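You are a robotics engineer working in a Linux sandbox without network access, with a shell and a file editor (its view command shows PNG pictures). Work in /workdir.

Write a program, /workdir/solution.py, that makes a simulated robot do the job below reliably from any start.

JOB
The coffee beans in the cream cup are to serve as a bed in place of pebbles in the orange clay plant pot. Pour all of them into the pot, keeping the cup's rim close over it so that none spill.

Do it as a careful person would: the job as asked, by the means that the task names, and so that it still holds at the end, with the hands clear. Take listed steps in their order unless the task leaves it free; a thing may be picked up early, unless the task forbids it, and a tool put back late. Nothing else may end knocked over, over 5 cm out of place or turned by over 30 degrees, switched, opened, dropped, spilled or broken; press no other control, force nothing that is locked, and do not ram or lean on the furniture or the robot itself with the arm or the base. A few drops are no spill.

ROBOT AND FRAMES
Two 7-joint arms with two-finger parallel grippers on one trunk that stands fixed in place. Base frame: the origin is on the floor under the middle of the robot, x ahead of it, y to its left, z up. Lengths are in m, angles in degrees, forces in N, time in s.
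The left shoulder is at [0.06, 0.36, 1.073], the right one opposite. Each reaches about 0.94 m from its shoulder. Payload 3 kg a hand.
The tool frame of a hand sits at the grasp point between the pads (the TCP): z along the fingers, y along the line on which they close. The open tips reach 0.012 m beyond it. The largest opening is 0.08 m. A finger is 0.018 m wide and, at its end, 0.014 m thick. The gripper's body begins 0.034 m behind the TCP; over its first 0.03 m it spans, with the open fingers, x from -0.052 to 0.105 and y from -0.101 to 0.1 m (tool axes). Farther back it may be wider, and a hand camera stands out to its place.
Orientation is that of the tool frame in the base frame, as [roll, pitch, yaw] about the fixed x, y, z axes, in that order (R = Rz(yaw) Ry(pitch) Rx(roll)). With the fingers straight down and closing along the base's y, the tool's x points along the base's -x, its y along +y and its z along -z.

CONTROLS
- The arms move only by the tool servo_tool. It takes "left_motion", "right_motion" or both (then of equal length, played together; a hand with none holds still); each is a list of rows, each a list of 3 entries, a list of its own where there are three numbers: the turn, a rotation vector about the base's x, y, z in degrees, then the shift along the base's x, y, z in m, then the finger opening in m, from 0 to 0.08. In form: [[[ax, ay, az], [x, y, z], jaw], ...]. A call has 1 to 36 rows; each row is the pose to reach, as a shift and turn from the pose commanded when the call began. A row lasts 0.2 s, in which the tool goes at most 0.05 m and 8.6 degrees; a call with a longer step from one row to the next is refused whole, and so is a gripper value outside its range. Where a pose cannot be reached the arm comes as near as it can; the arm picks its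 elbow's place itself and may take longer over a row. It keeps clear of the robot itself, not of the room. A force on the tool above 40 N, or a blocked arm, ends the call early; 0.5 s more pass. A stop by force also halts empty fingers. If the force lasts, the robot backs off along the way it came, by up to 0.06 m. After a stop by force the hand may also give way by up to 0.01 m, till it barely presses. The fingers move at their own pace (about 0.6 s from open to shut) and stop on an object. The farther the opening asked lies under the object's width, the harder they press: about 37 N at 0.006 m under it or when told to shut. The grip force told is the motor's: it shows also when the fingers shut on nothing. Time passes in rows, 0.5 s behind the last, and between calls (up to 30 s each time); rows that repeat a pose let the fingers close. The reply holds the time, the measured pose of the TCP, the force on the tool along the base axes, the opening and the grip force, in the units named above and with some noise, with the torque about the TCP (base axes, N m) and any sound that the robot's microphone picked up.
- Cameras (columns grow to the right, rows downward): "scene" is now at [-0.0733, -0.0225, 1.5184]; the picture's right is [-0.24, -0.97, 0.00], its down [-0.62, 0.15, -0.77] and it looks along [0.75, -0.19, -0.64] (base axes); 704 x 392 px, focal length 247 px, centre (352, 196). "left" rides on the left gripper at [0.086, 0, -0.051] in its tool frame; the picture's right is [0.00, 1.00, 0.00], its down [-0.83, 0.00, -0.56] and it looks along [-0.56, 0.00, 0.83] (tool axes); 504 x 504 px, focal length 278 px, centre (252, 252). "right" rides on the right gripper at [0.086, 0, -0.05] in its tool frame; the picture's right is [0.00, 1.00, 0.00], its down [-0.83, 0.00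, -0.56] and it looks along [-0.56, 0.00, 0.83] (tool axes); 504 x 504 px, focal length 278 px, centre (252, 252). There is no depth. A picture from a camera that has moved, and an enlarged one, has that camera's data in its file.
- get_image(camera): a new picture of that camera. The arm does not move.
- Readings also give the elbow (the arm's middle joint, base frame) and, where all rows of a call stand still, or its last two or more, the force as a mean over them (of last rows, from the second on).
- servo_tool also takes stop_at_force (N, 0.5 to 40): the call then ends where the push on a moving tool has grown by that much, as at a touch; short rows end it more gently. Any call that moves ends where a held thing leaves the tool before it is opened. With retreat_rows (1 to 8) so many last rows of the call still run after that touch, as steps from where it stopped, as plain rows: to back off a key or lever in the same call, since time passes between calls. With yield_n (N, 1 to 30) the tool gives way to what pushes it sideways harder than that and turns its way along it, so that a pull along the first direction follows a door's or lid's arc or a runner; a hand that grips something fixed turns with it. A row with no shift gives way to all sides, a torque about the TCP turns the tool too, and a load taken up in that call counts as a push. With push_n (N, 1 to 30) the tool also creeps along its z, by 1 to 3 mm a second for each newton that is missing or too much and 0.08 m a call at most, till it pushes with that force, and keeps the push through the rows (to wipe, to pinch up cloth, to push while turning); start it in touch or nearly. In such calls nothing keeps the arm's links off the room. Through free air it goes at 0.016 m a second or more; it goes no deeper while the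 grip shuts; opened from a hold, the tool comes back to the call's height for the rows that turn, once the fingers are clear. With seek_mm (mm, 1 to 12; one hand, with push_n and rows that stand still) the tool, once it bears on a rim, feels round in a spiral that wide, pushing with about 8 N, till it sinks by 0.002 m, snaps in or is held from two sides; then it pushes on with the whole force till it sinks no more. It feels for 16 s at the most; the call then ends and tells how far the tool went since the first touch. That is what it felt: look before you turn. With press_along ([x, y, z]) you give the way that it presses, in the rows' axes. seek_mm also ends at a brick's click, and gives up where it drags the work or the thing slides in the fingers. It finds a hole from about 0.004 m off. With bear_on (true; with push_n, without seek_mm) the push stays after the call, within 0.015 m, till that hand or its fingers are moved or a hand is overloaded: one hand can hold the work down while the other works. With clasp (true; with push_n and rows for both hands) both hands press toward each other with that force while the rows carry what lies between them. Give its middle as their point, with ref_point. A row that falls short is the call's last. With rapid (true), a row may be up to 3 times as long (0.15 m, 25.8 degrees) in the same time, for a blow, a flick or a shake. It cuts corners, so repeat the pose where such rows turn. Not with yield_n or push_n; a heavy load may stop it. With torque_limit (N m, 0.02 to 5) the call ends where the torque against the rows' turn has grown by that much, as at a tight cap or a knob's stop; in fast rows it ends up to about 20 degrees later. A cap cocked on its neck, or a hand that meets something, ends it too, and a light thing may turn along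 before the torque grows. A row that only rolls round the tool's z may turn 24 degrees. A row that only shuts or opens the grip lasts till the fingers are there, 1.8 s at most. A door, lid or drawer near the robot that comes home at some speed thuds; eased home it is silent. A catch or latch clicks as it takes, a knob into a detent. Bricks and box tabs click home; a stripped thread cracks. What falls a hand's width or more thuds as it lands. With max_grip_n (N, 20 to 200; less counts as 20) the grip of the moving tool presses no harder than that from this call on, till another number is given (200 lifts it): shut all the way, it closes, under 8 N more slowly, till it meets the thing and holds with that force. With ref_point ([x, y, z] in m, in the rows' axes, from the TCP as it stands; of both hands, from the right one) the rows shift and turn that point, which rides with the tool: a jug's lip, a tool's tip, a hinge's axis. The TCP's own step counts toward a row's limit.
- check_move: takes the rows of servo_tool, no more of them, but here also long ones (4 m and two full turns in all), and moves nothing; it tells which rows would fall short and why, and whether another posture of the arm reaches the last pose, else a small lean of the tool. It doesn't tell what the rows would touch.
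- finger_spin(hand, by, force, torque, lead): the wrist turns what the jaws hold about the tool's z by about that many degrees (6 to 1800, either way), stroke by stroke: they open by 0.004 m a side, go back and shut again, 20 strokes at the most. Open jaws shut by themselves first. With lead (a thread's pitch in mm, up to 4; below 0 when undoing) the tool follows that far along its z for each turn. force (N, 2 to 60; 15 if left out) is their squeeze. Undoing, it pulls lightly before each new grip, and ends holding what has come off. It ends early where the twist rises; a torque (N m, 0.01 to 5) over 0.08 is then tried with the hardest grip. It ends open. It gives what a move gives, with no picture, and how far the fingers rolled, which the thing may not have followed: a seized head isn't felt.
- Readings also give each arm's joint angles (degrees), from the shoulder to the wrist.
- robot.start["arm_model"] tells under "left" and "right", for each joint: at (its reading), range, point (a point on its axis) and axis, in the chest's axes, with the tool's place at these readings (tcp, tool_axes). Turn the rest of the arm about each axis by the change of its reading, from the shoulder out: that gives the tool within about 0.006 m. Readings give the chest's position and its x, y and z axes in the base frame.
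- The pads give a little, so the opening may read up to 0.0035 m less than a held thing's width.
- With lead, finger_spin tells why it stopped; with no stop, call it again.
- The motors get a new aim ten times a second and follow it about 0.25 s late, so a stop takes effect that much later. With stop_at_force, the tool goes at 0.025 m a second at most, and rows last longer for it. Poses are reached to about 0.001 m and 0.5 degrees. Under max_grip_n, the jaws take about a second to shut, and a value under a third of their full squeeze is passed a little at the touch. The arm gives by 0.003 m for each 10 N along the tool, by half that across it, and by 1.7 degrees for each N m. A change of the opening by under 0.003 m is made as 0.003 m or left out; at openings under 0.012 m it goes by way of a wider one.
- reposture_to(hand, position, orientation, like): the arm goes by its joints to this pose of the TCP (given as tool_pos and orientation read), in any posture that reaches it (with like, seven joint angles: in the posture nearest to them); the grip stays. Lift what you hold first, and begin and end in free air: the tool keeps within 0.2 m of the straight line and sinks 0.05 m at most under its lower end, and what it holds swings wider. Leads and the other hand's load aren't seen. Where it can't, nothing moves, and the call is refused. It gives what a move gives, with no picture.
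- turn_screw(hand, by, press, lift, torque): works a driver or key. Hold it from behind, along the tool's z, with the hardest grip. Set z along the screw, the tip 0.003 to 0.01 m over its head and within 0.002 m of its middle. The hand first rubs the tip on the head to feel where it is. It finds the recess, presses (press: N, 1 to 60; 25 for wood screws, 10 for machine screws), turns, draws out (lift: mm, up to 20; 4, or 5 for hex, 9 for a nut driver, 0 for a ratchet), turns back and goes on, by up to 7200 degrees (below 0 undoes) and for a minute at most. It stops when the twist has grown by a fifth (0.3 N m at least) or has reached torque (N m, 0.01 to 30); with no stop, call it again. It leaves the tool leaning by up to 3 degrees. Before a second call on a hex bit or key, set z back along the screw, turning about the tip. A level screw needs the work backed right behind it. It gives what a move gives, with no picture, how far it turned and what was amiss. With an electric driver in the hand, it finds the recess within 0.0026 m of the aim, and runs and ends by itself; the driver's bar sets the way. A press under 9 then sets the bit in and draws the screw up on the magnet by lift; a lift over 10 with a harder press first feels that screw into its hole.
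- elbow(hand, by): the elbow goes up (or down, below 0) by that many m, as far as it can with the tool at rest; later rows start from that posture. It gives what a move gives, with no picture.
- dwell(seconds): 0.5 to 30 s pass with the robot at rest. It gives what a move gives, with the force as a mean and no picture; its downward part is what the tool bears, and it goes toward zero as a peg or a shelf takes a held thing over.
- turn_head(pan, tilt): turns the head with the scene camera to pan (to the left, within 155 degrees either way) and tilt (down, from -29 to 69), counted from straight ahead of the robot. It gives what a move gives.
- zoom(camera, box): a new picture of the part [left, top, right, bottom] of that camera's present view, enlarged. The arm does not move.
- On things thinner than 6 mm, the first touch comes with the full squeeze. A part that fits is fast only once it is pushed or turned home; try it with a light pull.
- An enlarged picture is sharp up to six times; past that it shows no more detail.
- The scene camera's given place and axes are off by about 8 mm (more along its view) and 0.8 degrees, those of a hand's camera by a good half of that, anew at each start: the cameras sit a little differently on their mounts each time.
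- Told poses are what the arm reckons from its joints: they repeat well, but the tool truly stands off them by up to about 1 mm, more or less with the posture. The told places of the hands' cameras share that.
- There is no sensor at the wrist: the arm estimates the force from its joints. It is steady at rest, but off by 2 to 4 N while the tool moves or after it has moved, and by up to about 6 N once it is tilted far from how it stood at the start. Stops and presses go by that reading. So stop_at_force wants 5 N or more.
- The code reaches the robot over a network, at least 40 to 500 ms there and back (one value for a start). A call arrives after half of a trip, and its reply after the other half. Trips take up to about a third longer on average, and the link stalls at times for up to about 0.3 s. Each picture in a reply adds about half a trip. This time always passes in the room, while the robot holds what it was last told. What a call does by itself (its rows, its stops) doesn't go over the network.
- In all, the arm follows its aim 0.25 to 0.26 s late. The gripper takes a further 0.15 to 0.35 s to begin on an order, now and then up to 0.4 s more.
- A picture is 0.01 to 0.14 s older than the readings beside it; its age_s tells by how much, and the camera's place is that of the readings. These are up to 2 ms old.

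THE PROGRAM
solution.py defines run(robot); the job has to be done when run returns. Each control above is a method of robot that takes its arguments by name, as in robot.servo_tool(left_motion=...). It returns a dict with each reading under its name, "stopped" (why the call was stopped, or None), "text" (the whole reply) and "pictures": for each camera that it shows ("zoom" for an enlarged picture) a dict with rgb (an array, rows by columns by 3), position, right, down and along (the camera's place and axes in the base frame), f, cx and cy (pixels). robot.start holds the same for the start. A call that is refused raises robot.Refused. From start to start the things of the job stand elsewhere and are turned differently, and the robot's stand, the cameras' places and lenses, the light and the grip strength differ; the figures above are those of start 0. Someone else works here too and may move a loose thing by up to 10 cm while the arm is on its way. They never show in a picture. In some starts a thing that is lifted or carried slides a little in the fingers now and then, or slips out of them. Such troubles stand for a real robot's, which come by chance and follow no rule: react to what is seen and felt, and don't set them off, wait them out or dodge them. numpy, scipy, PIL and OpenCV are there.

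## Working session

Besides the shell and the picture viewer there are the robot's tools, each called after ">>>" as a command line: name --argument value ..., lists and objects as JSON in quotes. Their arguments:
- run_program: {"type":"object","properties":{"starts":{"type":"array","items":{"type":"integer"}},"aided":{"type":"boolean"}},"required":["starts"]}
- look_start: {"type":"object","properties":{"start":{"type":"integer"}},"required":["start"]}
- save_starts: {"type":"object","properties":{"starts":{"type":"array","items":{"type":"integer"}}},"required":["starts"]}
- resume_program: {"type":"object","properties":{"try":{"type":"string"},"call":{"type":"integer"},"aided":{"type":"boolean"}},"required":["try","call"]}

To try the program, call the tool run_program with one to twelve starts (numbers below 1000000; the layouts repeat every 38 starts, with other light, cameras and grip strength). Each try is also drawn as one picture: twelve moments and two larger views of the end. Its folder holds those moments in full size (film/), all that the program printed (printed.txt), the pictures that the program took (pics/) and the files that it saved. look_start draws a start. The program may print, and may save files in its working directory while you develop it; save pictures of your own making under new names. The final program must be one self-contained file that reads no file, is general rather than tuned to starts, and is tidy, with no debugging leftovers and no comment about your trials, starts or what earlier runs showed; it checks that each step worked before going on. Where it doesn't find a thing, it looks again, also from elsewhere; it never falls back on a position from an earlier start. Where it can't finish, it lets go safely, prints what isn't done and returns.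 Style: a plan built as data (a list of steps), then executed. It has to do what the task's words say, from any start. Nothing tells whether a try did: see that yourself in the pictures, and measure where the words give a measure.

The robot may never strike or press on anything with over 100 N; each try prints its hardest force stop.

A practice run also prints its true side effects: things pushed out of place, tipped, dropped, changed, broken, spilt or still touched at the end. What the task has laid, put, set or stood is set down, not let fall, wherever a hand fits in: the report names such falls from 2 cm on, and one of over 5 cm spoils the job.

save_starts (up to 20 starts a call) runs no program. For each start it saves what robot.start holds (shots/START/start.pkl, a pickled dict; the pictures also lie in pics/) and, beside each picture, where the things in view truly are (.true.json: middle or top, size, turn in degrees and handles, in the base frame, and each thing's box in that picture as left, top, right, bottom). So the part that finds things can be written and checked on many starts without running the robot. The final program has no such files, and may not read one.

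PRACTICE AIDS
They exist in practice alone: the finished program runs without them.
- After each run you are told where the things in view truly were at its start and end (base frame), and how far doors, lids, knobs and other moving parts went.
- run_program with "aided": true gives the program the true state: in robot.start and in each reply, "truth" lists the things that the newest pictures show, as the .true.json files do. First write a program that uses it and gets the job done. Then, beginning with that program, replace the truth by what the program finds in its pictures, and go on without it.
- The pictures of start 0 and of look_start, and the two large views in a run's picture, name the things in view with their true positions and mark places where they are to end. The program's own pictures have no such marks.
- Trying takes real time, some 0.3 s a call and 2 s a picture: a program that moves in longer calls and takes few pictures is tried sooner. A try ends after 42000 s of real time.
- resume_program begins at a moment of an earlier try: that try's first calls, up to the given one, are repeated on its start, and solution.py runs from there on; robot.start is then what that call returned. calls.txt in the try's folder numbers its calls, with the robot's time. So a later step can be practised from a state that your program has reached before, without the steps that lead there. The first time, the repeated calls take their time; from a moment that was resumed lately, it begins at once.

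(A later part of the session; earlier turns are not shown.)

```bash
cd /workdir; cat runs/008_start65/printed.txt; cut -c1-220 runs/008_start65/notes.txt; ls runs/008_start65/pics | tr '\n' ' '; cat strip.py cat.py lib.py
```

```text
Could not pour out the beans: the pot is not under the cup.
Could not lift the cup: the cup has slid in the fingers.
Could not pour out the beans: beans stay in the cup.
Could not lift the cup: stopped in row 7 (left hand): the held thing left the tool; the commanded pose is now the measured one.
Could not lift the cup: the cup has slid in the fingers.
Could not lift the cup: stopped in row 9 (left hand): the held thing left the tool; the commanded pose is now the measured one.
Could not lift the cup: stopped in row 4 (left hand): the held thing left the tool; the commanded pose is now the measured one.
Not done: the beans are not all in the pot.
find the tool chest
   mv 2.9 l [ 0.4 -0.1 -0.3] [0.2, -0.8, 0.7] 0.08 0.1  
   mv 6.4 r [-0.6  1.2  1. ] [-0.7, -1.6, -0.2] 0.08 0.0  
find the cup and the pot
    search ('cream cup', array([0.6099, 0.0546, 1.04  ]), 0.56)
    search ('clay pot', array([0.8587, 0.0633, 1.048 ]), 0.38)
choose a grip
    plan_grip ('right', [-34.539, 25.799, 59.619, 4.41, 37.91, 17.58, -0.015, -0.013, 0.022, 0.014, 0.011, 0.052], 3.71, 0.37)
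    plan_entry (array([0.498 , 0.0223, 1.2021]), array([ 25., -14.,  21., 129., -76.,  36., -81.]), np.float64(0.06))
    plan_grip ('left', [65.327, 17.816, 62.856, -26.795, 31.145, 25.101, -0.013, -0.011, 0.034, 0.022, 0.013, 0.01], 3.43, 0.32)
    plan_entry (array([ 0.5106, -0.0265,  1.1893]), array([  1.,  14.,  64., 108., -81.,  98., -62.]), np.float64(0.06))
    plan_grip ('right', [-49.57, 19.333, -55.835, 21.211, 17.224, -14.195, -0.016, -0.006, 0.035, 0.028, 0.003, 0.023], 4.06, 0.1)
    plan_entry (array([0.4962, 0.045 , 1.1918]), array([ 18.,  -6.,  37., 122., -78.,  60., -69.]), np.float64(0.06))
    plan_grip ('left', [63.948, 33.225, 61.844, -58.644, 84.33, 19.238, 0.005, -0.014, 0.017, 0.0, 0.004, 0.002], 8.6, -0.18)
    plan_entry (array([ 0.5185, -0.0184,  1.2131]), array([ 30.,   3.,  26., 105., -59.,  81., -74.]), np.float64(0.06))
    plan_grip ('right', [-26.946, 27.142, 62.805, 20.895, 15.471, 12.44, -0.004, -0.016, 0.027, 0.012, 0.009, 0.019], 4.15, 0.1)
    plan_entry (array([0.5003, 0.0114, 1.2041]), array([ 87., -21., -39., 131., -90.,  41., -83.]), np.float64(0.06))
    plan_grip ('left', [17.655, 16.584, 57.759, 28.46, 35.611, 20.482, -0.011, -0.007, 0.005, 0.002, 0.009, 0.002], 3.61, 0.15)
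    plan_entry (array([ 0.4179, -0.0353,  1.3273]), array([ 96., -32., -29., 129., -91.,  60., -87.]), np.float64(0.06))
reach for the cup
   mv 46.4 l [ 0.  -0.2  0.3] [2.4, 4.7, 0.1] 0.08 0.1  
    fit_standing ('cream cup', array([0.6231, 0.0495, 1.0411]), 1.0)
   mv 49.0 l [-0.4  0.  -0.5] [2.0, 3.0, -0.4] 0.08 0.1  
    search ('clay pot', array([0.8645, 0.0578, 1.048 ]), 0.36)
    fit_standing ('cream cup', array([0.622 , 0.0495, 1.0406]), 0.94)
   mv 54.6 l [-0.2  0.2  0.7] [2.6, 3.6, -0.3] 0.08 0.1  
    fit_standing ('cream cup', array([0.6219, 0.0498, 1.0405]), 0.86)
   mv 57.4 l [-0.3 -0.2 -1.2] [2.0, 2.8, -0.9] 0.08 0.0  
grip the cup
    fit_held (array([18.3,  0.1,  0.5]), 4, 0.76)
lift the cup
   mv 61.9 l [0.5 0.5 0.2] [3.2, 4.4, -1.0] 0.0735 34.2  
    fit_held (array([17.6,  0.2, -0. ]), 4, 0.76)
   mv 65.4 l [-0.3 -0.7 -0.1] [2.2, 3.5, -2.6] 0.0729 32.2  
    fit_held (array([18.5, -0.1,  1.6]), 2, 0.76)
bring its rim over the pot
    plan_pour ([74.052, 24.041, 61.493, -27.856, 41.789, 20.121, -0.015, -0.016, 0.027, 0.013, 0.015, 0.014], 3.13, 0.53)
   mv 73.1 l [-0.3  0.1  0.5] [1.9, 3.4, -0.2] 0.0729 32.4  
    fit_held (array([18.3,  0.2,  2. ]), 2, 0.74)
   mv 76.4 l [-0.2 -0.5 -0.5] [2.4, 2.6, 0.8] 0.0729 32.3  
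    fit_held (array([15.5,  1.9,  4.9]), 0, 0.71)
    fit_standing ('clay pot', array([0.8617, 0.0567, 1.0472]), 0.65)
pour out the beans
   mv 79.9 l [0.1 0.2 0.6] [3.1, 3.1, -1.7] 0.0729 32.5  
    fit_held (array([15.3,  0. ,  7.6]), 0, 0.68)
    fit_standing ('clay pot', array([0.8716, 0.0526, 1.0461]), 0.22)
   mv 88.8 l [ 0.3  0.9 -0.3] [4.3, 3.4, -0.9] 0.0729 31.9  
    fit_held (array([18.7,  0.5,  1.1]), 2, 0.77)
    plan_spot [0.0011 0.001  0.    ]
   mv 92.2 l [-0.3 -1.   0.1] [2.2, 3.2, -0.3] 0.0729 32.5  
    fit_held (array([18.3, -0. ,  1.8]), 2, 0.78)
   mv 94.7 l [ 0.2 -0.3  0.3] [2.4, 3.0, 1.6] 0.0729 32.0  
   mv 99.3 l [-0.6  0.5  0.1] [3.4, 4.4, 0.1] 0.08 0.1  
    fit_standing ('cream cup', array([0.6221, 0.0497, 1.0407]), 0.93)
   mv 104.3 l [ 0.2  0.  -0.1] [2.8, 2.9, -0.7] 0.08 0.0  
find the tool chest
   mv 110.0 l [-0.6 -0.5 -0.1] [0.1, 2.0, 0.1] 0.08 0.0  
   mv 111.9 r [-0.2 -1.2 -0.3] [-0.2, -1.3, 0.5] 0.08 0.1  
find the cup and the pot
    search ('cream cup', array([0.6215, 0.0553, 1.04  ]), 0.55)
    search ('clay pot', array([0.859 , 0.0645, 1.048 ]), 0.37)
choose a grip
    plan_grip ('right', [-36.881, 16.043, -57.546, -1.439, 43.824, -25.9, -0.013, -0.007, 0.033, 0.03, 0.006, 0.029], 4.27, 0.13)
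    plan_entry (array([0.5044, 0.0272, 1.1864]), array([ -2., -15.,  48., 130., -88.,  38., -64.]), np.float64(0.06))
    plan_grip ('left', [21.67, 25.738, 58.292, 9.138, 61.745, 8.174, -0.01, -0.008, 0.027, 0.0, 0.009, 0.027], 3.73, 0.15)
    plan_entry (array([0.4753, 0.0007, 1.202 ]), array([ 31., -20.,  13., 136., -78.,  30., -82.]), np.float64(0.06))
    plan_grip ('right', [-15.763, 20.56, -55.678, -8.003, 12.745, -12.642, -0.015, -0.011, 0.016, 0.011, 0.008, 0.005], 3.31, 0.34)
    plan_entry (array([ 0.5119, -0.0043,  1.1938]), array([  -5.,  -18.,   36.,  128., -114.,    5.,  -53.]), np.float64(0.06))
    plan_grip ('left', [59.828, 22.915, 53.193, -20.31, 50.412, 17.916, -0.016, -0.011, 0.01, 0.017, 0.012, 0.019], 3.25, 0.36)
    plan_entry (array([ 0.4853, -0.054 ,  1.1975]), array([ 82.,   5., -20., 108., -66.,  83., -68.]), np.float64(0.0592877987534291))
    plan_grip ('right', [-22.578, 17.258, 64.671, -28.163, 57.847, 18.418, -0.002, -0.007, 0.034, 0.012, 0.008, 0.019], 7.62, -0.04)
    plan_entry (array([0.5074, 0.0053, 1.1884]), array([  40.,  -15.,    1.,  133., -108.,   27.,  -61.]), np.float64(0.06))
    plan_grip ('left', [17.289, 13.862, 69.141, 7.446, 17.627, 37.534, -0.003, -0.011, 0.061, 0.031, 0.012, 0.006], 4.41, 0.06)
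    plan_entry (array([0.4706, 0.0082, 1.2428]), array([ 33., -24.,   9., 137., -98.,  29., -68.]), np.float64(0.05953865793554036))
reach for the cup
   mv 150.1 l [0.9 1.3 0.1] [3.5, 2.1, 0.8] 0.08 0.0  
    fit_standing ('cream cup', array([0.6231, 0.0499, 1.0412]), 1.0)
   mv 152.7 l [-0.9 -0.4  0. ] [2.9, 3.6, 1.2] 0.08 0.0  
    search ('clay pot', array([0.8647, 0.0589, 1.048 ]), 0.37)
    fit_standing ('cream cup', array([0.6221, 0.0502, 1.0408]), 0.94)
   mv 158.5 l [-0.   0.3  0.1] [2.3, 3.3, 0.9] 0.08 0.0  
    fit_standing ('cream cup', array([0.6217, 0.05  , 1.0408]), 0.83)
   mv 161.4 l [ 0.8  0.2 -0.8] [2.1, 3.2, 0.6] 0.08 0.0  
grip the cup
    fit_held (array([16.9,  0.2, -0.3]), 3, 0.73)
lift the cup
   mv 166.9 l [-0.2  0.1  0.2] [1.9, 3.9, -0.2] 0.0737 34.1  
    fit_held (array([-3.1,  0.5, 10.6]), 1, 0.81)
    fit_held (array([-2.4,  0.5, 10.9]), 0, 0.83)
    fit_held (array([-2.4,  0.5, 10.8]), 0, 0.81)
   mv 171.7 l [ 0.1  0.2 -0.3] [2.7, 4.0, -2.0] 0.0737 33.9  
   mv 176.6 l [-0.6 -0.4  0.7] [3.6, 4.3, -0.2] 0.08 0.0  
    fit_standing ('cream cup', array([0.6193, 0.0478, 1.0409]), 0.99)
   mv 181.5 l [-0.1  0.1  0.3] [3.9, 6.1, -1.3] 0.08 0.0  
find the tool chest
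   mv 185.5 l [-0.5  0.7 -0.3] [1.0, 0.1, 0.6] 0.08 0.1  
   mv 186.7 r [ 0.6  0.1 -0.3] [-0.5, -1.0, 0.1] 0.08 0.1  
find the cup and the pot
    search ('cream cup', array([0.6185, 0.0462, 1.04  ]), 0.59)
    search ('clay pot', array([0.8587, 0.0633, 1.048 ]), 0.37)
choose a grip
    plan_grip ('right', [-63.065, 16.032, 66.784, 13.47, 36.332, 30.244, -0.009, -0.011, 0.036, 0.003, 0.015, 0.034], 3.43, 0.32)
    plan_entry (array([0.5111, 0.0581, 1.1864]), array([ 23.,   8.,  39., 110., -81.,  85., -64.]), np.float64(0.06))
    plan_grip ('left', [13.711, 13.892, 61.242, 5.335, 46.016, 30.225, -0.005, -0.004, 0.003, 0.011, 0.005, 0.011], 8.13, -0.16)
    plan_entry (array([0.5041, 0.0417, 1.1828]), array([ -14.,  -27.,   45.,  133., -134.,    9.,  -24.]), np.float64(0.06))
    plan_grip ('right', [18.835, 16.925, 51.166, -9.808, 35.461, 3.04, -0.014, -0.013, 0.055, 0.007, 0.006, 0.037], 3.43, 0.35)
    plan_entry (array([ 0.5394, -0.0552,  1.1878]), array([ 52., -17., -18., 133., 113.,  19.,  55.]), np.float64(0.06))
    plan_grip ('left', [72.943, 15.601, 59.118, -46.857, 28.729, 49.697, 0.001, -0.012, 0.01, 0.007, 0.005, 0.017], 7.82, -0.08)
    plan_entry (array([ 0.5259, -0.0441,  1.1857]), array([ 27.,  20.,  40.,  97., -79., 105., -62.]), np.float64(0.06))
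    plan_grip ('right', [-30.043, 23.463, -60.193, 32.722, -3.092, -18.293, -0.016, -0.009, 0.019, 0.034, 0.01, 0.001], 3.52, 0.29)
    plan_entry (array([0.5054, 0.0086, 1.1984]), array([-15., -25.,  50., 133., -69.,  16., -82.]), np.float64(0.06))
    plan_grip ('left', [65.419, 13.184, 62.631, -25.728, 26.272, 29.681, -0.001, -0.004, 0.034, 0.016, 0.003, 0.01], 8.85, -0.27)
    plan_entry (array([ 0.5179, -0.0355,  1.1816]), array([ 14.,  15.,  52., 107., -84.,  98., -61.]), np.float64(0.06))
reach for the cup
   mv 226.3 r [-0.7  0.   0.6] [2.3, -2.2, -0.4] 0.08 0.1  
    fit_standing ('cream cup', array([0.6174, 0.0477, 1.0406]), 0.89)
   mv 228.7 r [ 0.5 -0.1 -0.5] [1.5, 0.5, -0.4] 0.08 0.1  
    search ('clay pot', array([0.8587, 0.0633, 1.048 ]), 0.37)
    fit_standing ('cream cup', array([0.6185, 0.0484, 1.0399]), 0.8)
   mv 234.6 r [-0.4  0.4 -0.2] [2.0, 0.6, -1.3] 0.08 0.1  
    fit_standing ('cream cup', array([0.6188, 0.0482, 1.0399]), 0.8)
   mv 237.4 r [ 0.4 -0.3 -0.2] [2.3, 0.7, 0.1] 0.08 0.1  
grip the cup
    fit_held (array([18.4, -0.7,  2.1]), 1, 0.91)
lift the cup
   mv 241.6 r [ 0.1 -0.7  0.1] [1.4, -0.5, -2.9] 0.0737 34.3  
    fit_held (array([18.3, -0.9,  1.8]), 1, 0.9)
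   mv 245.0 r [0.1 1.1 0.2] [1.5, 0.4, -2.1] 0.0737 33.9  
    fit_held (array([17.3, -0.6,  3.9]), 0, 0.87)
bring its rim over the pot
    plan_pour ([-53.155, 16.347, 69.989, 31.743, 22.62, 21.315, -0.01, -0.011, 0.032, 0.0, 0.017, 0.031], 3.12, 0.38)
   mv 253.4 r [-0.3 -0.4  0.4] [1.6, -0.9, -3.0] 0.0737 33.9  
    fit_held (array([17.5, -0.6,  2.6]), 1, 0.8)
   mv 256.4 r [ 0.1 -0.5 -0.6] [-0.1, -0.6, -1.5] 0.0737 33.6  
    fit_held (array([19.3, -1.1,  2.7]), 0, 0.83)
    fit_standing ('clay pot', array([0.8612, 0.0583, 1.0472]), 0.42)
pour out the beans
   mv 260.0 r [ 0.4 -0.2 -0.7] [0.1, -1.1, -2.1] 0.0737 33.9  
    fit_held (array([16.9, -2.6,  5.2]), 0, 0.81)
    fit_standing ('clay pot', array([0.8639, 0.0575, 1.0455]), 0.43)
   mv 267.4 r [0.2 0.6 0.1] [0.0, -1.0, -1.1] 0.0737 34.1  
   mv 269.4 r [-0.9  0.4  0.2] [0.6, -1.4, -1.6] 0.0737 33.8  
   mv 279.4 r [-0.3 -0.2  1. ] [1.1, -0.4, -1.4] 0.0737 33.8  
    fit_held (array([18.6, -0.9,  2.6]), 0, 0.82)
    beans_in 264
   mv 282.9 r [-0.1  0.4 -0.7] [2.0, -0.5, -3.2] 0.0737 33.8  
    fit_held (array([18.8, -0.9,  2.6]), 0, 0.85)
    fit_standing ('clay pot', array([0.864 , 0.057 , 1.0454]), 0.42)
   mv 290.4 r [ 0.2 -0.1 -0.3] [1.1, -1.4, -2.3] 0.0737 33.9  
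   mv 293.1 r [-0.1  0.7  0.8] [0.1, -1.9, -4.1] 0.0737 34.1  
   mv 303.2 r [-0.3 -0.1  0.6] [-0.5, -0.9, -2.3] 0.0737 33.6  
    fit_held (array([18.3, -0.8,  2.9]), 0, 0.84)
    beans_in 248
   mv 306.7 r [ 0.1  0.  -0.8] [0.3, -1.8, -2.1] 0.0729 30.8  
    fit_held (array([19.5, -0.9,  4.8]), 0, 0.95)
    fit_standing ('clay pot', array([0.8641, 0.0571, 1.0455]), 0.39)
   mv 314.1 r [-0.9  0.5  0.6] [0.7, -1.3, -2.5] 0.0729 31.8  
   mv 317.6 r [ 0.1 -0.1 -0.4] [1.0, -2.1, -2.3] 0.0729 31.1  
   mv 327.5 r [-0.1 -0.4  0.5] [-0.7, -0.7, -1.5] 0.0726 30.3  
    fit_held (array([20.8, -0.8,  5.5]), 0, 0.91)
    beans_in 110
   mv 335.6 r [0.1 0.1 0.6] [2.5, -1.2, -2.9] 0.0726 30.6  
    fit_held (array([20.2, -0.7,  5.1]), 0, 0.92)
    plan_spot [0.003 0.001 0.   ]
   mv 339.2 r [-0.3 -0.4 -0.6] [-0.5, -0.3, -2.0] 0.0726 30.2  
    fit_held (array([20.7, -0.5,  4.9]), 0, 1.0)
   mv 341.8 r [0.4 1.  0.3] [0.4, -0.3, -2.2] 0.0726 30.4  
   mv 346.4 r [-0.5 -0.1  0.2] [2.3, -0.7, -0.9] 0.08 0.1  
    fit_standing ('cream cup', array([0.6222, 0.0516, 1.04  ]), 0.79)
   mv 351.3 r [-0.4 -0.  -0.6] [2.9, 0.1, -1.3] 0.08 0.0  
find the tool chest
   mv 357.5 l [-0.6  0.2 -0.6] [0.7, 1.5, 0.1] 0.08 0.0  
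   mv 359.5 r [-1.4 -0.2  0.7] [0.3, -1.4, -0.9] 0.08 0.1  
find the cup and the pot
    search ('cream cup', array([0.6212, 0.0555, 1.04  ]), 0.53)
    search ('clay pot', array([0.8587, 0.0641, 1.048 ]), 0.38)
choose a grip
    plan_grip ('right', [35.372, 18.09, 51.137, -2.448, 1.005, 11.581, -0.012, -0.013, 0.002, 0.049, 0.004, 0.059], 3.56, 0.25)
    plan_entry (array([ 0.5658, -0.0573,  1.1897]), array([  9., -11.,  12., 129.,  93.,  49.,  67.]), np.float64(0.06))
    plan_grip ('left', [21.048, 18.877, 54.015, 33.383, 10.472, 42.12, -0.014, -0.01, 0.036, 0.033, 0.005, 0.032], 3.62, 0.25)
    plan_entry (array([ 0.4291, -0.0406,  1.191 ]), array([ 61., -19.,  -4., 137., -92.,  47., -68.]), np.float64(0.06))
    plan_grip ('right', [-72.022, 26.178, 67.356, 54.446, 24.437, 14.395, -0.006, -0.01, 0.043, 0.0, 0.011, 0.06], 4.15, 0.05)
    plan_entry (array([0.5251, 0.0754, 1.2026]), array([  9.,  24.,  63.,  94., -81., 102., -67.]), np.float64(0.06))
    plan_grip ('left', [55.226, 21.945, 68.104, -4.938, 35.387, -2.106, -0.013, -0.006, 0.002, 0.023, 0.014, 0.01], 3.68, 0.18)
    plan_entry (array([ 0.516 , -0.0122,  1.196 ]), array([ 53.,  -1.,   3., 116., -73.,  74., -69.]), np.float64(0.06))
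    plan_grip ('right', [-32.203, 30.945, -74.686, 22.726, 9.066, -3.016, -0.011, -0.009, 0.022, 0.025, 0.018, 0.035], 3.76, 0.17)
    plan_entry (array([0.5139, 0.0208, 1.2098]), array([ 73., -13., -25., 126., -76.,  41., -88.]), np.float64(0.06))
    plan_grip ('left', [47.627, 27.855, 70.117, -19.102, 45.969, 12.763, -0.009, -0.016, 0.06, 0.042, 0.017, 0.0], 3.48, 0.36)
    plan_entry (array([ 0.5155, -0.0002,  1.2052]), array([ 36.,  -8.,  15., 121., -68.,  62., -77.]), np.float64(0.06))
reach for the cup
   mv 397.3 l [ 0.8  0.4 -0.1] [3.4, 2.8, 1.3] 0.08 0.0  
    fit_standing ('cream cup', array([0.6238, 0.0506, 1.0409]), 1.0)
   mv 399.8 l [-0.6  0.3  0.3] [4.1, 3.6, -0.3] 0.08 0.2  
    search ('clay pot', array([0.8616, 0.0613, 1.048 ]), 0.34)
    fit_standing ('cream cup', array([0.6226, 0.0511, 1.0406]), 0.93)
   mv 405.2 l [-0.  -0.5 -0.2] [2.0, 2.8, 0.7] 0.08 0.1  
    fit_standing ('cream cup', array([0.6225, 0.0512, 1.0407]), 1.0)
   mv 408.0 l [-0.2  0.4 -0.1] [3.7, 2.5, 0.4] 0.08 0.0  
grip the cup
    fit_held (array([16. ,  0.1,  0.1]), 0, 0.65)
lift the cup
   mv 412.1 l [0.3 0.  0.4] [1.7, 3.1, -1.0] 0.0741 34.1  
    fit_held (array([15.7, -0.2,  0.1]), 1, 0.66)
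   mv 415.1 l [  0.1   0.4 -59.1] [3.7, 2.8, -1.0] 0.0 26.5 stopped in row 7 (left hand): the held thing left the tool; the commanded pose is now the  
   mv 422.1 l [-0.3 -0.3 -0.3] [2.5, 3.3, -1.0] 0.0799 0.0  
find the tool chest
   mv 426.4 l [ 0.6 -0.6 -0.7] [1.3, 0.8, -0.2] 0.0799 0.1  
   mv 427.4 r [ 0.1 -0.  -0.1] [-1.1, -2.3, -0.9] 0.08 0.0  
find the cup and the pot
    search ('cream cup', array([0.5935, 0.0098, 1.04  ]), 0.69)
    search ('clay pot', array([0.8587, 0.0641, 1.048 ]), 0.4)
choose a grip
    plan_grip ('right', [70.674, 21.207, 52.557, -56.214, 13.113, 18.157, -0.015, -0.007, 0.029, 0.001, 0.005, 0.001], 3.59, 0.15)
    plan_entry (array([ 0.5887, -0.1027,  1.1948]), array([ 13.,   6.,  -7., 107.,  68.,  90.,  65.]), np.float64(0.06))
    plan_grip ('left', [41.868, 19.091, 53.164, 12.302, 21.348, 37.388, -0.013, -0.006, 0.001, 0.009, 0.001, 0.001], 7.31, -0.03)
    plan_entry (array([ 0.5065, -0.0033,  1.3314]), array([ -8., -26.,  48., 119., -53.,  41., -97.]), np.float64(0.06))
    plan_grip ('right', [18.82, 13.647, 65.841, 13.193, -9.634, -1.734, -0.012, -0.007, 0.014, 0.024, 0.014, 0.041], 3.62, 0.24)
    plan_entry (array([ 0.5122, -0.0911,  1.1824]), array([ 60., -26., -27., 140., 121.,  17.,  42.]), np.float64(0.06))
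    plan_grip ('left', [75.0, 12.002, 60.184, -20.69, -3.33, 50.59, -0.009, -0.012, 0.047, 0.04, 0.011, 0.001], 3.76, 0.24)
    plan_entry (array([ 0.4983, -0.0789,  1.1797]), array([ 38.,  22.,  32.,  95., -81., 107., -61.]), np.float64(0.06))
    plan_grip ('right', [-41.711, 28.137, 65.02, 31.594, 24.925, 8.661, -0.005, -0.011, 0.064, 0.005, 0.011, 0.019], 3.87, 0.1)
    plan_entry (array([ 0.484 , -0.0088,  1.2057]), array([ 25., -18.,  22., 131., -67.,  45., -83.]), np.float64(0.06))
    plan_grip ('left', [22.622, 13.89, 64.096, 15.296, 31.026, 28.455, -0.001, -0.007, 0.045, 0.028, 0.008, 0.042], 7.88, -0.07)
    plan_entry (array([ 0.4424, -0.038 ,  1.1828]), array([  26.,  -20.,   25.,  138., -100.,   35.,  -58.]), np.float64(0.06))
reach for the cup
   mv 467.4 r [0.2 0.2 0.2] [-1.6, -4.2, 0.0] 0.08 0.1  
    fit_standing ('cream cup', array([0.5948, 0.0065, 1.0412]), 1.0)
   mv 469.8 r [-0.2 -0.8 -0.7] [-0.4, -1.4, 1.0] 0.08 0.1  
    search ('clay pot', array([0.8502, 0.0668, 1.048 ]), 0.42)
    fit_standing ('cream cup', array([0.5946, 0.0066, 1.0406]), 1.0)
   mv 475.5 r [ 0.2  0.4 -0.8] [-1.8, -2.7, 0.9] 0.08 0.1  
    fit_standing ('cream cup', array([0.5944, 0.0069, 1.0403]), 0.99)
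   mv 478.4 r [-0.2 -0.9  0.4] [-0.6, -2.7, 0.0] 0.08 0.1  
grip the cup
    fit_held (array([15.9,  0.5,  2.7]), 1, 0.82)
lift the cup
   mv 482.9 r [ 0.1 -1.   0.3] [-1.4, -3.5, 2.8] 0.0737 32.8  
    fit_held (array([ 2.4,  0.9, 12.7]), 1, 0.92)
    fit_held (array([ 2.3,  0.8, 12.4]), 1, 0.95)
    fit_held (array([ 2.3,  0.7, 12.5]), 1, 0.96)
   mv 487.5 r [-0.2  0.1 -0.6] [-1.5, -2.3, 1.4] 0.0736 34.0  
   mv 492.3 r [0.4 0.7 0.1] [-1.4, -2.7, 0.2] 0.08 0.0  
    fit_standing ('cream cup', array([0.596 , 0.0065, 1.0409]), 1.0)
   mv 497.0 r [ 0.5 -0.5 -0.2] [-1.0, -2.9, -0.8] 0.08 0.1  
find the tool chest
   mv 503.2 l [-0.4  0.2 -0.6] [0.4, 2.2, -0.1] 0.0799 0.1  
   mv 504.2 r [-0.1 -0.2  0.5] [-0.9, -0.7, 0.1] 0.08 0.0  
find the cup and the pot
    search ('cream cup', array([0.5935, 0.0091, 1.04  ]), 0.65)
    search ('clay pot', array([0.8587, 0.0633, 1.048 ]), 0.39)
choose a grip
    plan_grip ('right', [48.33, 20.241, 56.87, -23.824, 2.488, 12.822, -0.003, -0.009, 0.017, 0.028, 0.004, 0.014], 7.51, -0.08)
    plan_entry (array([ 0.555 , -0.1064,  1.1932]), array([ 63., -17., -46., 129.,  70.,  54.,  71.]), np.float64(0.06))
    plan_grip ('left', [75.0, 22.571, 60.539, -23.342, 34.98, 19.692, -0.01, -0.012, 0.031, 0.007, 0.01, 0.011], 3.55, 0.19)
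    plan_entry (array([ 0.5012, -0.0769,  1.197 ]), array([ 35.,  19.,  33.,  92., -72., 102., -65.]), np.float64(0.06))
    plan_grip ('right', [8.216, 32.486, 67.661, -37.088, 47.144, 2.744, -0.004, -0.011, 0.03, 0.016, 0.011, 0.013], 4.46, 0.02)
    plan_entry (array([ 0.3827, -0.2016,  1.152 ]), array([-108.,   94.,  123.,  171.,  -83.,   46., -150.]), np.float64(0.06))
    plan_grip ('left', [51.594, 12.969, 64.453, -9.325, 21.215, 33.589, -0.009, -0.001, 0.017, 0.002, 0.009, 0.011], 7.52, -0.04)
    plan_entry (array([ 0.4801, -0.0478,  1.1813]), array([ 29.,  -2.,  32., 122., -83.,  74., -62.]), np.float64(0.06))
    plan_grip ('right', [-43.033, 22.15, 69.157, 7.38, 38.214, 11.534, -0.004, -0.016, 0.062, 0.011, 0.016, 0.052], 3.56, 0.34)
    plan_entry (array([ 0.4801, -0.007 ,  1.1963]), array([ 89., -19., -32., 132., -87.,  65., -71.]), np.float64(0.06))
    plan_grip ('left', [49.298, 12.0, 57.655, -1.357, 3.145, 54.912, -0.016, -0.012, 0.002, 0.047, 0.011, 0.032], 3.4, 0.46)
    plan_entry (array([ 0.4021, -0.1231,  1.2397]), array([109.,   2., -36., 111., -78.,  84., -68.]), np.float64(0.05975249073755029))
reach for the cup
   mv 544.4 l [ 0.3 -0.1  0.9] [3.4, 5.8, -0.9] 0.0799 0.1  
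    fit_standing ('cream cup', array([0.5968, 0.0064, 1.0411]), 1.0)
   mv 547.6 l [ 0.1  0.6 -0.4] [3.9, 5.1, -0.4] 0.0799 0.0  
    search ('clay pot', array([0.8645, 0.0578, 1.048 ]), 0.41)
    fit_standing ('cream cup', array([0.5957, 0.0069, 1.0408]), 0.87)
   mv 553.0 l [0.3 0.3 0.3] [2.9, 5.7, 0.4] 0.0799 0.0  
    fit_standing ('cream cup', array([0.5954, 0.007 , 1.0405]), 0.76)
   mv 555.8 l [-0.3 -0.4 -0.7] [1.6, 5.2, -0.2] 0.0799 0.0  
grip the cup
    fit_held (array([19.1,  0.1,  3.1]), 2, 0.78)
lift the cup
   mv 560.3 l [0.2 0.3 0.1] [4.0, 4.3, -1.4] 0.0741 34.0  
    fit_held (array([18.9,  0.3,  3. ]), 2, 0.78)
   mv 563.5 l [ 0.3  0.4 -4.5] [2.1, 4.4, -0.9] 0.0277 0.1 stopped in row 9 (left hand): the held thing left the tool; the commanded pose is now the  
   mv 566.5 l [0.3 0.3 0.3] [3.7, 5.3, -2.2] 0.0 24.1  
   mv 572.6 l [-0.3  0.3 -0.6] [4.5, 5.4, -0.5] 0.08 0.0  
find the tool chest
   mv 578.5 l [-0.   0.2  0.5] [1.1, 1.0, -0.1] 0.08 0.1  
   mv 579.7 r [ 0.5 -0.   0.2] [0.5, -1.2, -0.9] 0.08 0.0  
find the cup and the pot
    search ('cream cup', array([ 0.6081, -0.0155,  1.04  ]), 0.61)
    search ('clay pot', array([0.8588, 0.0642, 1.048 ]), 0.39)
choose a grip
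    plan_grip ('right', [10.69, 23.279, 51.495, 29.373, 12.963, 1.212, -0.016, -0.008, 0.033, 0.045, 0.003, 0.055], 4.71, 0.1)
    plan_entry (array([ 0.5173, -0.1025,  1.1981]), array([ 10., -26.,  22., 140., 106.,  16.,  78.]), np.float64(0.06))
    plan_grip ('left', [56.063, 19.26, 54.979, -13.999, 31.315, 36.96, -0.016, -0.016, 0.018, 0.035, 0.011, 0.032], 3.13, 0.57)
    plan_entry (array([ 0.4636, -0.1124,  1.1917]), array([127.,  17., -68., 108., -61.,  69., -71.]), np.float64(0.021893812141737173))
    plan_grip ('right', [-46.015, 30.154, 68.547, -17.813, 81.959, 5.616, -0.008, 0.001, 0.01, 0.016, 0.008, 0.029], 7.75, -0.13)
    plan_entry (array([ 0.5022, -0.0249,  1.2087]), array([ -7., -24.,  48., 130., -50.,  41., -90.]), np.float64(0.06))
    plan_grip ('left', [57.451, 18.94, 63.357, -7.047, 29.474, 19.038, -0.01, -0.0, 0.012, 0.041, 0.009, 0.031], 4.36, 0.0)
    plan_entry (array([ 0.4991, -0.0786,  1.1911]), array([ 48.,   6.,  14., 109., -76.,  78., -67.]), np.float64(0.06))
    plan_grip ('right', [73.764, 13.899, 58.583, -63.209, 22.141, 8.248, -0.004, -0.016, 0.08, 0.022, 0.007, 0.03], 4.04, 0.2)
    plan_entry (array([ 0.6049, -0.1305,  1.1828]), array([ 57.,  21., -63., 104.,  85., 110.,  59.]), np.float64(0.06))
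    plan_grip ('left', [15.04, 15.244, 56.544, 53.157, -4.032, 43.853, -0.008, -0.007, 0.003, 0.005, 0.003, 0.0], 7.68, -0.09)
    plan_entry (array([ 0.4609, -0.0503,  1.1851]), array([   7.,  -19.,   36.,  133., -110.,   20.,  -51.]), np.float64(0.06))
reach for the cup
   mv 620.4 l [-0.2  0.1 -0.3] [3.9, 4.7, -0.6] 0.08 0.0  
    fit_standing ('cream cup', array([ 0.6069, -0.0192,  1.0412]), 1.0)
   mv 623.1 l [0.2 0.1 0.5] [1.6, 4.8, 0.8] 0.08 0.1  
    search ('clay pot', array([0.8645, 0.0586, 1.048 ]), 0.42)
    fit_standing ('cream cup', array([ 0.6066, -0.0185,  1.041 ]), 0.9)
   mv 628.5 l [ 0.3 -0.5 -0.6] [2.1, 5.6, -0.1] 0.08 0.3  
    fit_standing ('cream cup', array([ 0.6062, -0.0186,  1.0407]), 0.84)
   mv 631.4 l [0.2 0.1 0.6] [2.6, 3.7, 0.0] 0.08 0.1  
grip the cup
    fit_held (array([16.5,  0.3,  1.2]), 2, 0.76)
lift the cup
   mv 635.5 l [-0.5 -0.1 -0. ] [3.0, 3.6, -2.1] 0.0742 33.7  
    fit_held (array([16. ,  0.3,  1.4]), 2, 0.75)
   mv 637.5 l [  1.7   2.  -86.8] [2.9, 5.5, -1.4] 0.0167 0.1 stopped in row 4 (left hand): the held thing left the tool; the commanded pose is now the  
   mv 644.9 l [ 0.3 -0.1 -0.1] [2.3, 3.9, -0.2] 0.0796 0.1  
000_left.json 000_left.png 000_right.json 000_right.png 000_scene.json 000_scene.png 004_left.json 004_left.png 005_right.json 005_right.png 007_zoom.json 007_zoom.png 008_left.json 008_left.png 009_right.json 009_right.png 014_left.json 014_left.png 018_zoom.json 018_zoom.png 019_left.json 019_left.png 020_right.json 020_right.png 021_left.json 021_left.png 024_left.json 024_left.png 028_left.json 028_left.png 030_left.json 030_left.png 033_left.json 033_left.png 036_left.json 036_left.png 038_left.json 038_left.png 041_left.json 041_left.png 045_left.json 045_left.png 047_left.json 047_left.png 052_left.json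 052_left.png 061_left.json 061_left.png 062_right.json 062_right.png 065_zoom.json 065_zoom.png 066_left.json 066_left.png 067_right.json 067_right.png 071_left.json 071_left.png 074_zoom.json 074_zoom.png 075_left.json 075_left.png 076_right.json 076_right.png 077_left.json 077_left.png 080_left.json 080_left.png 083_left.json 083_left.png 086_left.json 086_left.png 088_left.json 088_left.png 089_left.json 089_left.png 094_left.json 094_left.png 101_left.json 101_left.png 102_right.json 102_right.png 104_zoom.json 104_zoom.png 105_left.json 105_left.png 106_right.json 106_right.png 111_right.json 111_right.png 114_zoom.json 114_zoom.png 115_left.json 115_left.png 116_right.json 116_right.png 117_right.json 117_right.png 119_right.json 119_right.png 123_right.json 123_right.png 125_right.json 125_right.png 127_right.json 127_right.png 130_right.json 130_right.png 132_right.json 132_right.png 134_right.json 134_right.png 140_right.json 140_right.png 143_right.json 143_right.png 149_right.json 149_right.png 151_right.json 151_right.png 157_right.json 157_right.png 161_right.json 161_right.png 163_right.json 163_right.png 167_right.json 167_right.png 175_left.json 175_left.png 176_right.json 176_right.png 178_zoom.json 178_zoom.png 179_left.json 179_left.png 180_right.json 180_right.png 184_left.json 184_left.png 187_zoom.json 187_zoom.png 188_left.json 188_left.png 189_right.json 189_right.png 190_left.json 190_left.png 192_left.json 192_left.png 195_left.json 195_left.png 197_left.json 197_left.png 206_left.json 206_left.png 207_right.json 207_right.png 209_zoom.json 209_zoom.png 210_left.json 210_left.png 211_right.json 211_right.png 216_right.json 216_right.png 219_zoom.json 219_zoom.png 220_left.json 220_left.png 221_right.json 221_right.png 222_right.json 222_right.png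 224_right.json 224_right.png 227_right.json 227_right.png 229_right.json 229_right.png 231_right.json 231_right.png 232_right.json 232_right.png 237_right.json 237_right.png 244_left.json 244_left.png 245_right.json 245_right.png 247_zoom.json 247_zoom.png 248_left.json 248_left.png 249_right.json 249_right.png 254_left.json 254_left.png 257_zoom.json 257_zoom.png 258_left.json 258_left.png 259_right.json 259_right.png 260_left.json 260_left.png 262_left.json 262_left.png 265_left.json 265_left.png 267_left.json 267_left.png 278_left.json 278_left.png 279_right.json 279_right.png 281_zoom.json 281_zoom.png 282_left.json 282_left.png 283_right.json 283_right.png 288_left.json 288_left.png 291_zoom.json 291_zoom.png 292_left.json 292_left.png 293_right.json 293_right.png 294_left.json 294_left.png 296_left.json 296_left.png 299_left.json 299_left.png 301_left.json 301_left.png import sys,glob,cv2,numpy as np,re
rows=[];S=int(sys.argv[1]);sel=eval(sys.argv[2])
for d in sys.argv[3:]:
    fs=sorted(glob.glob(d+'/pics/*.png'));cam=fs[-1].split('_')[-1];hs=[f for f in fs if f.endswith(cam)];ims=[]
    for k in sel:
        f=[f for f in fs if 'zoom' in f][k[1]] if isinstance(k,tuple) else hs[k]
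        im=cv2.resize(cv2.imread(f),(S,S),interpolation=cv2.INTER_AREA);im=(255*(im/255.)**0.65).astype('u1')
        cv2.putText(im,d.split('start')[-1]+' '+f.split('/')[-1][:-4],(3,13),0,.42,(0,255,255),1);ims.append(im)
    rows.append(np.hstack(ims))
per=max(1,1700//rows[0].shape[1])
while len(rows)%per:rows.append(rows[0]*0)
cv2.imwrite('v/a.png',np.vstack([np.hstack(rows[k:k+per]) for k in range(0,len(rows),per)]))
import sys,cv2,numpy as np
out=sys.argv[1]; cols=int(sys.argv[2]); S=int(sys.argv[3]); ims=[]
for f in sys.argv[4:]:
    im=cv2.imread(f); k=S/max(im.shape[:2]); im=cv2.resize(im,None,fx=k,fy=k,interpolation=cv2.INTER_AREA if k<1 else cv2.INTER_CUBIC)
    cv2.putText(im,'/'.join(f.split('/')[-3::2])[-34:],(4,14),0,0.45,(0,255,255),1); ims.append(im)
H=max(i.shape[0] for i in ims);W=max(i.shape[1] for i in ims)
ims=[np.pad(i,((0,H-i.shape[0]),(0,W-i.shape[1]),(0,0))) for i in ims]
while len(ims)%cols: ims.append(ims[0]*0)
cv2.imwrite(out,np.vstack([np.hstack(ims[k:k+cols]) for k in range(0,len(ims),cols)]))
import sys,time,os,pickle,json,glob
os.environ['OMP_NUM_THREADS']=os.environ['OPENBLAS_NUM_THREADS']='1'
for f in sorted(glob.glob('/workdir/src/[a-e]_*.py')): exec(compile(open(f).read(),f,'exec'))
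import geo
np.set_printoptions(precision=2,suppress=True,linewidth=200)
def rawpic(path):
    d={a:np.array(b) for a,b in json.load(open(path[:-4]+'.json')).items()};d['rgb']=cv2.imread(path)[:,:,::-1].copy();return d
def tile(ims,cols,name):
    while len(ims)%cols: ims.append(ims[0]*0)
    cv2.imwrite(name,np.vstack([np.hstack(ims[k:k+cols]) for k in range(0,len(ims),cols)]))
```

```bash
cd /workdir; P=runs/008_start65/pics; python cat.py v/a.png 4 400 $P/038_left.png $P/041_left.png $P/083_left.png $P/086_left.png $P/132_right.png $P/134_right.png $P/140_right.png $P/149_right.png $P/157_right.png $P/161_right.png $P/167_right.png $P/184_left.png; cat runs/008_start65/calls.txt | sed -n 195,204p | cut -c1-300; ls runs/008_start65 runs/008_start65/film
```

```text
195 478.4 s servo_tool
196 480.9 s servo_tool
197 481.3 s get_image
198 482.9 s servo_tool
199 483.3 s get_image
200 485.3 s dwell
201 485.7 s get_image
202 486.2 s get_image
203 487.5 s servo_tool
204 489.8 s servo_tool
runs/008_start65:
calls.txt
film
film.png
notes.txt
pics
printed.txt
solution.py

runs/008_start65/film:
00_0s.png
01_49s.png
02_73s.png
03_95s.png
04_114s.png
05_167s.png
06_235s.png
07_283s.png
08_336s.png
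09_420s.png
10_569s.png
11_650s.png
```

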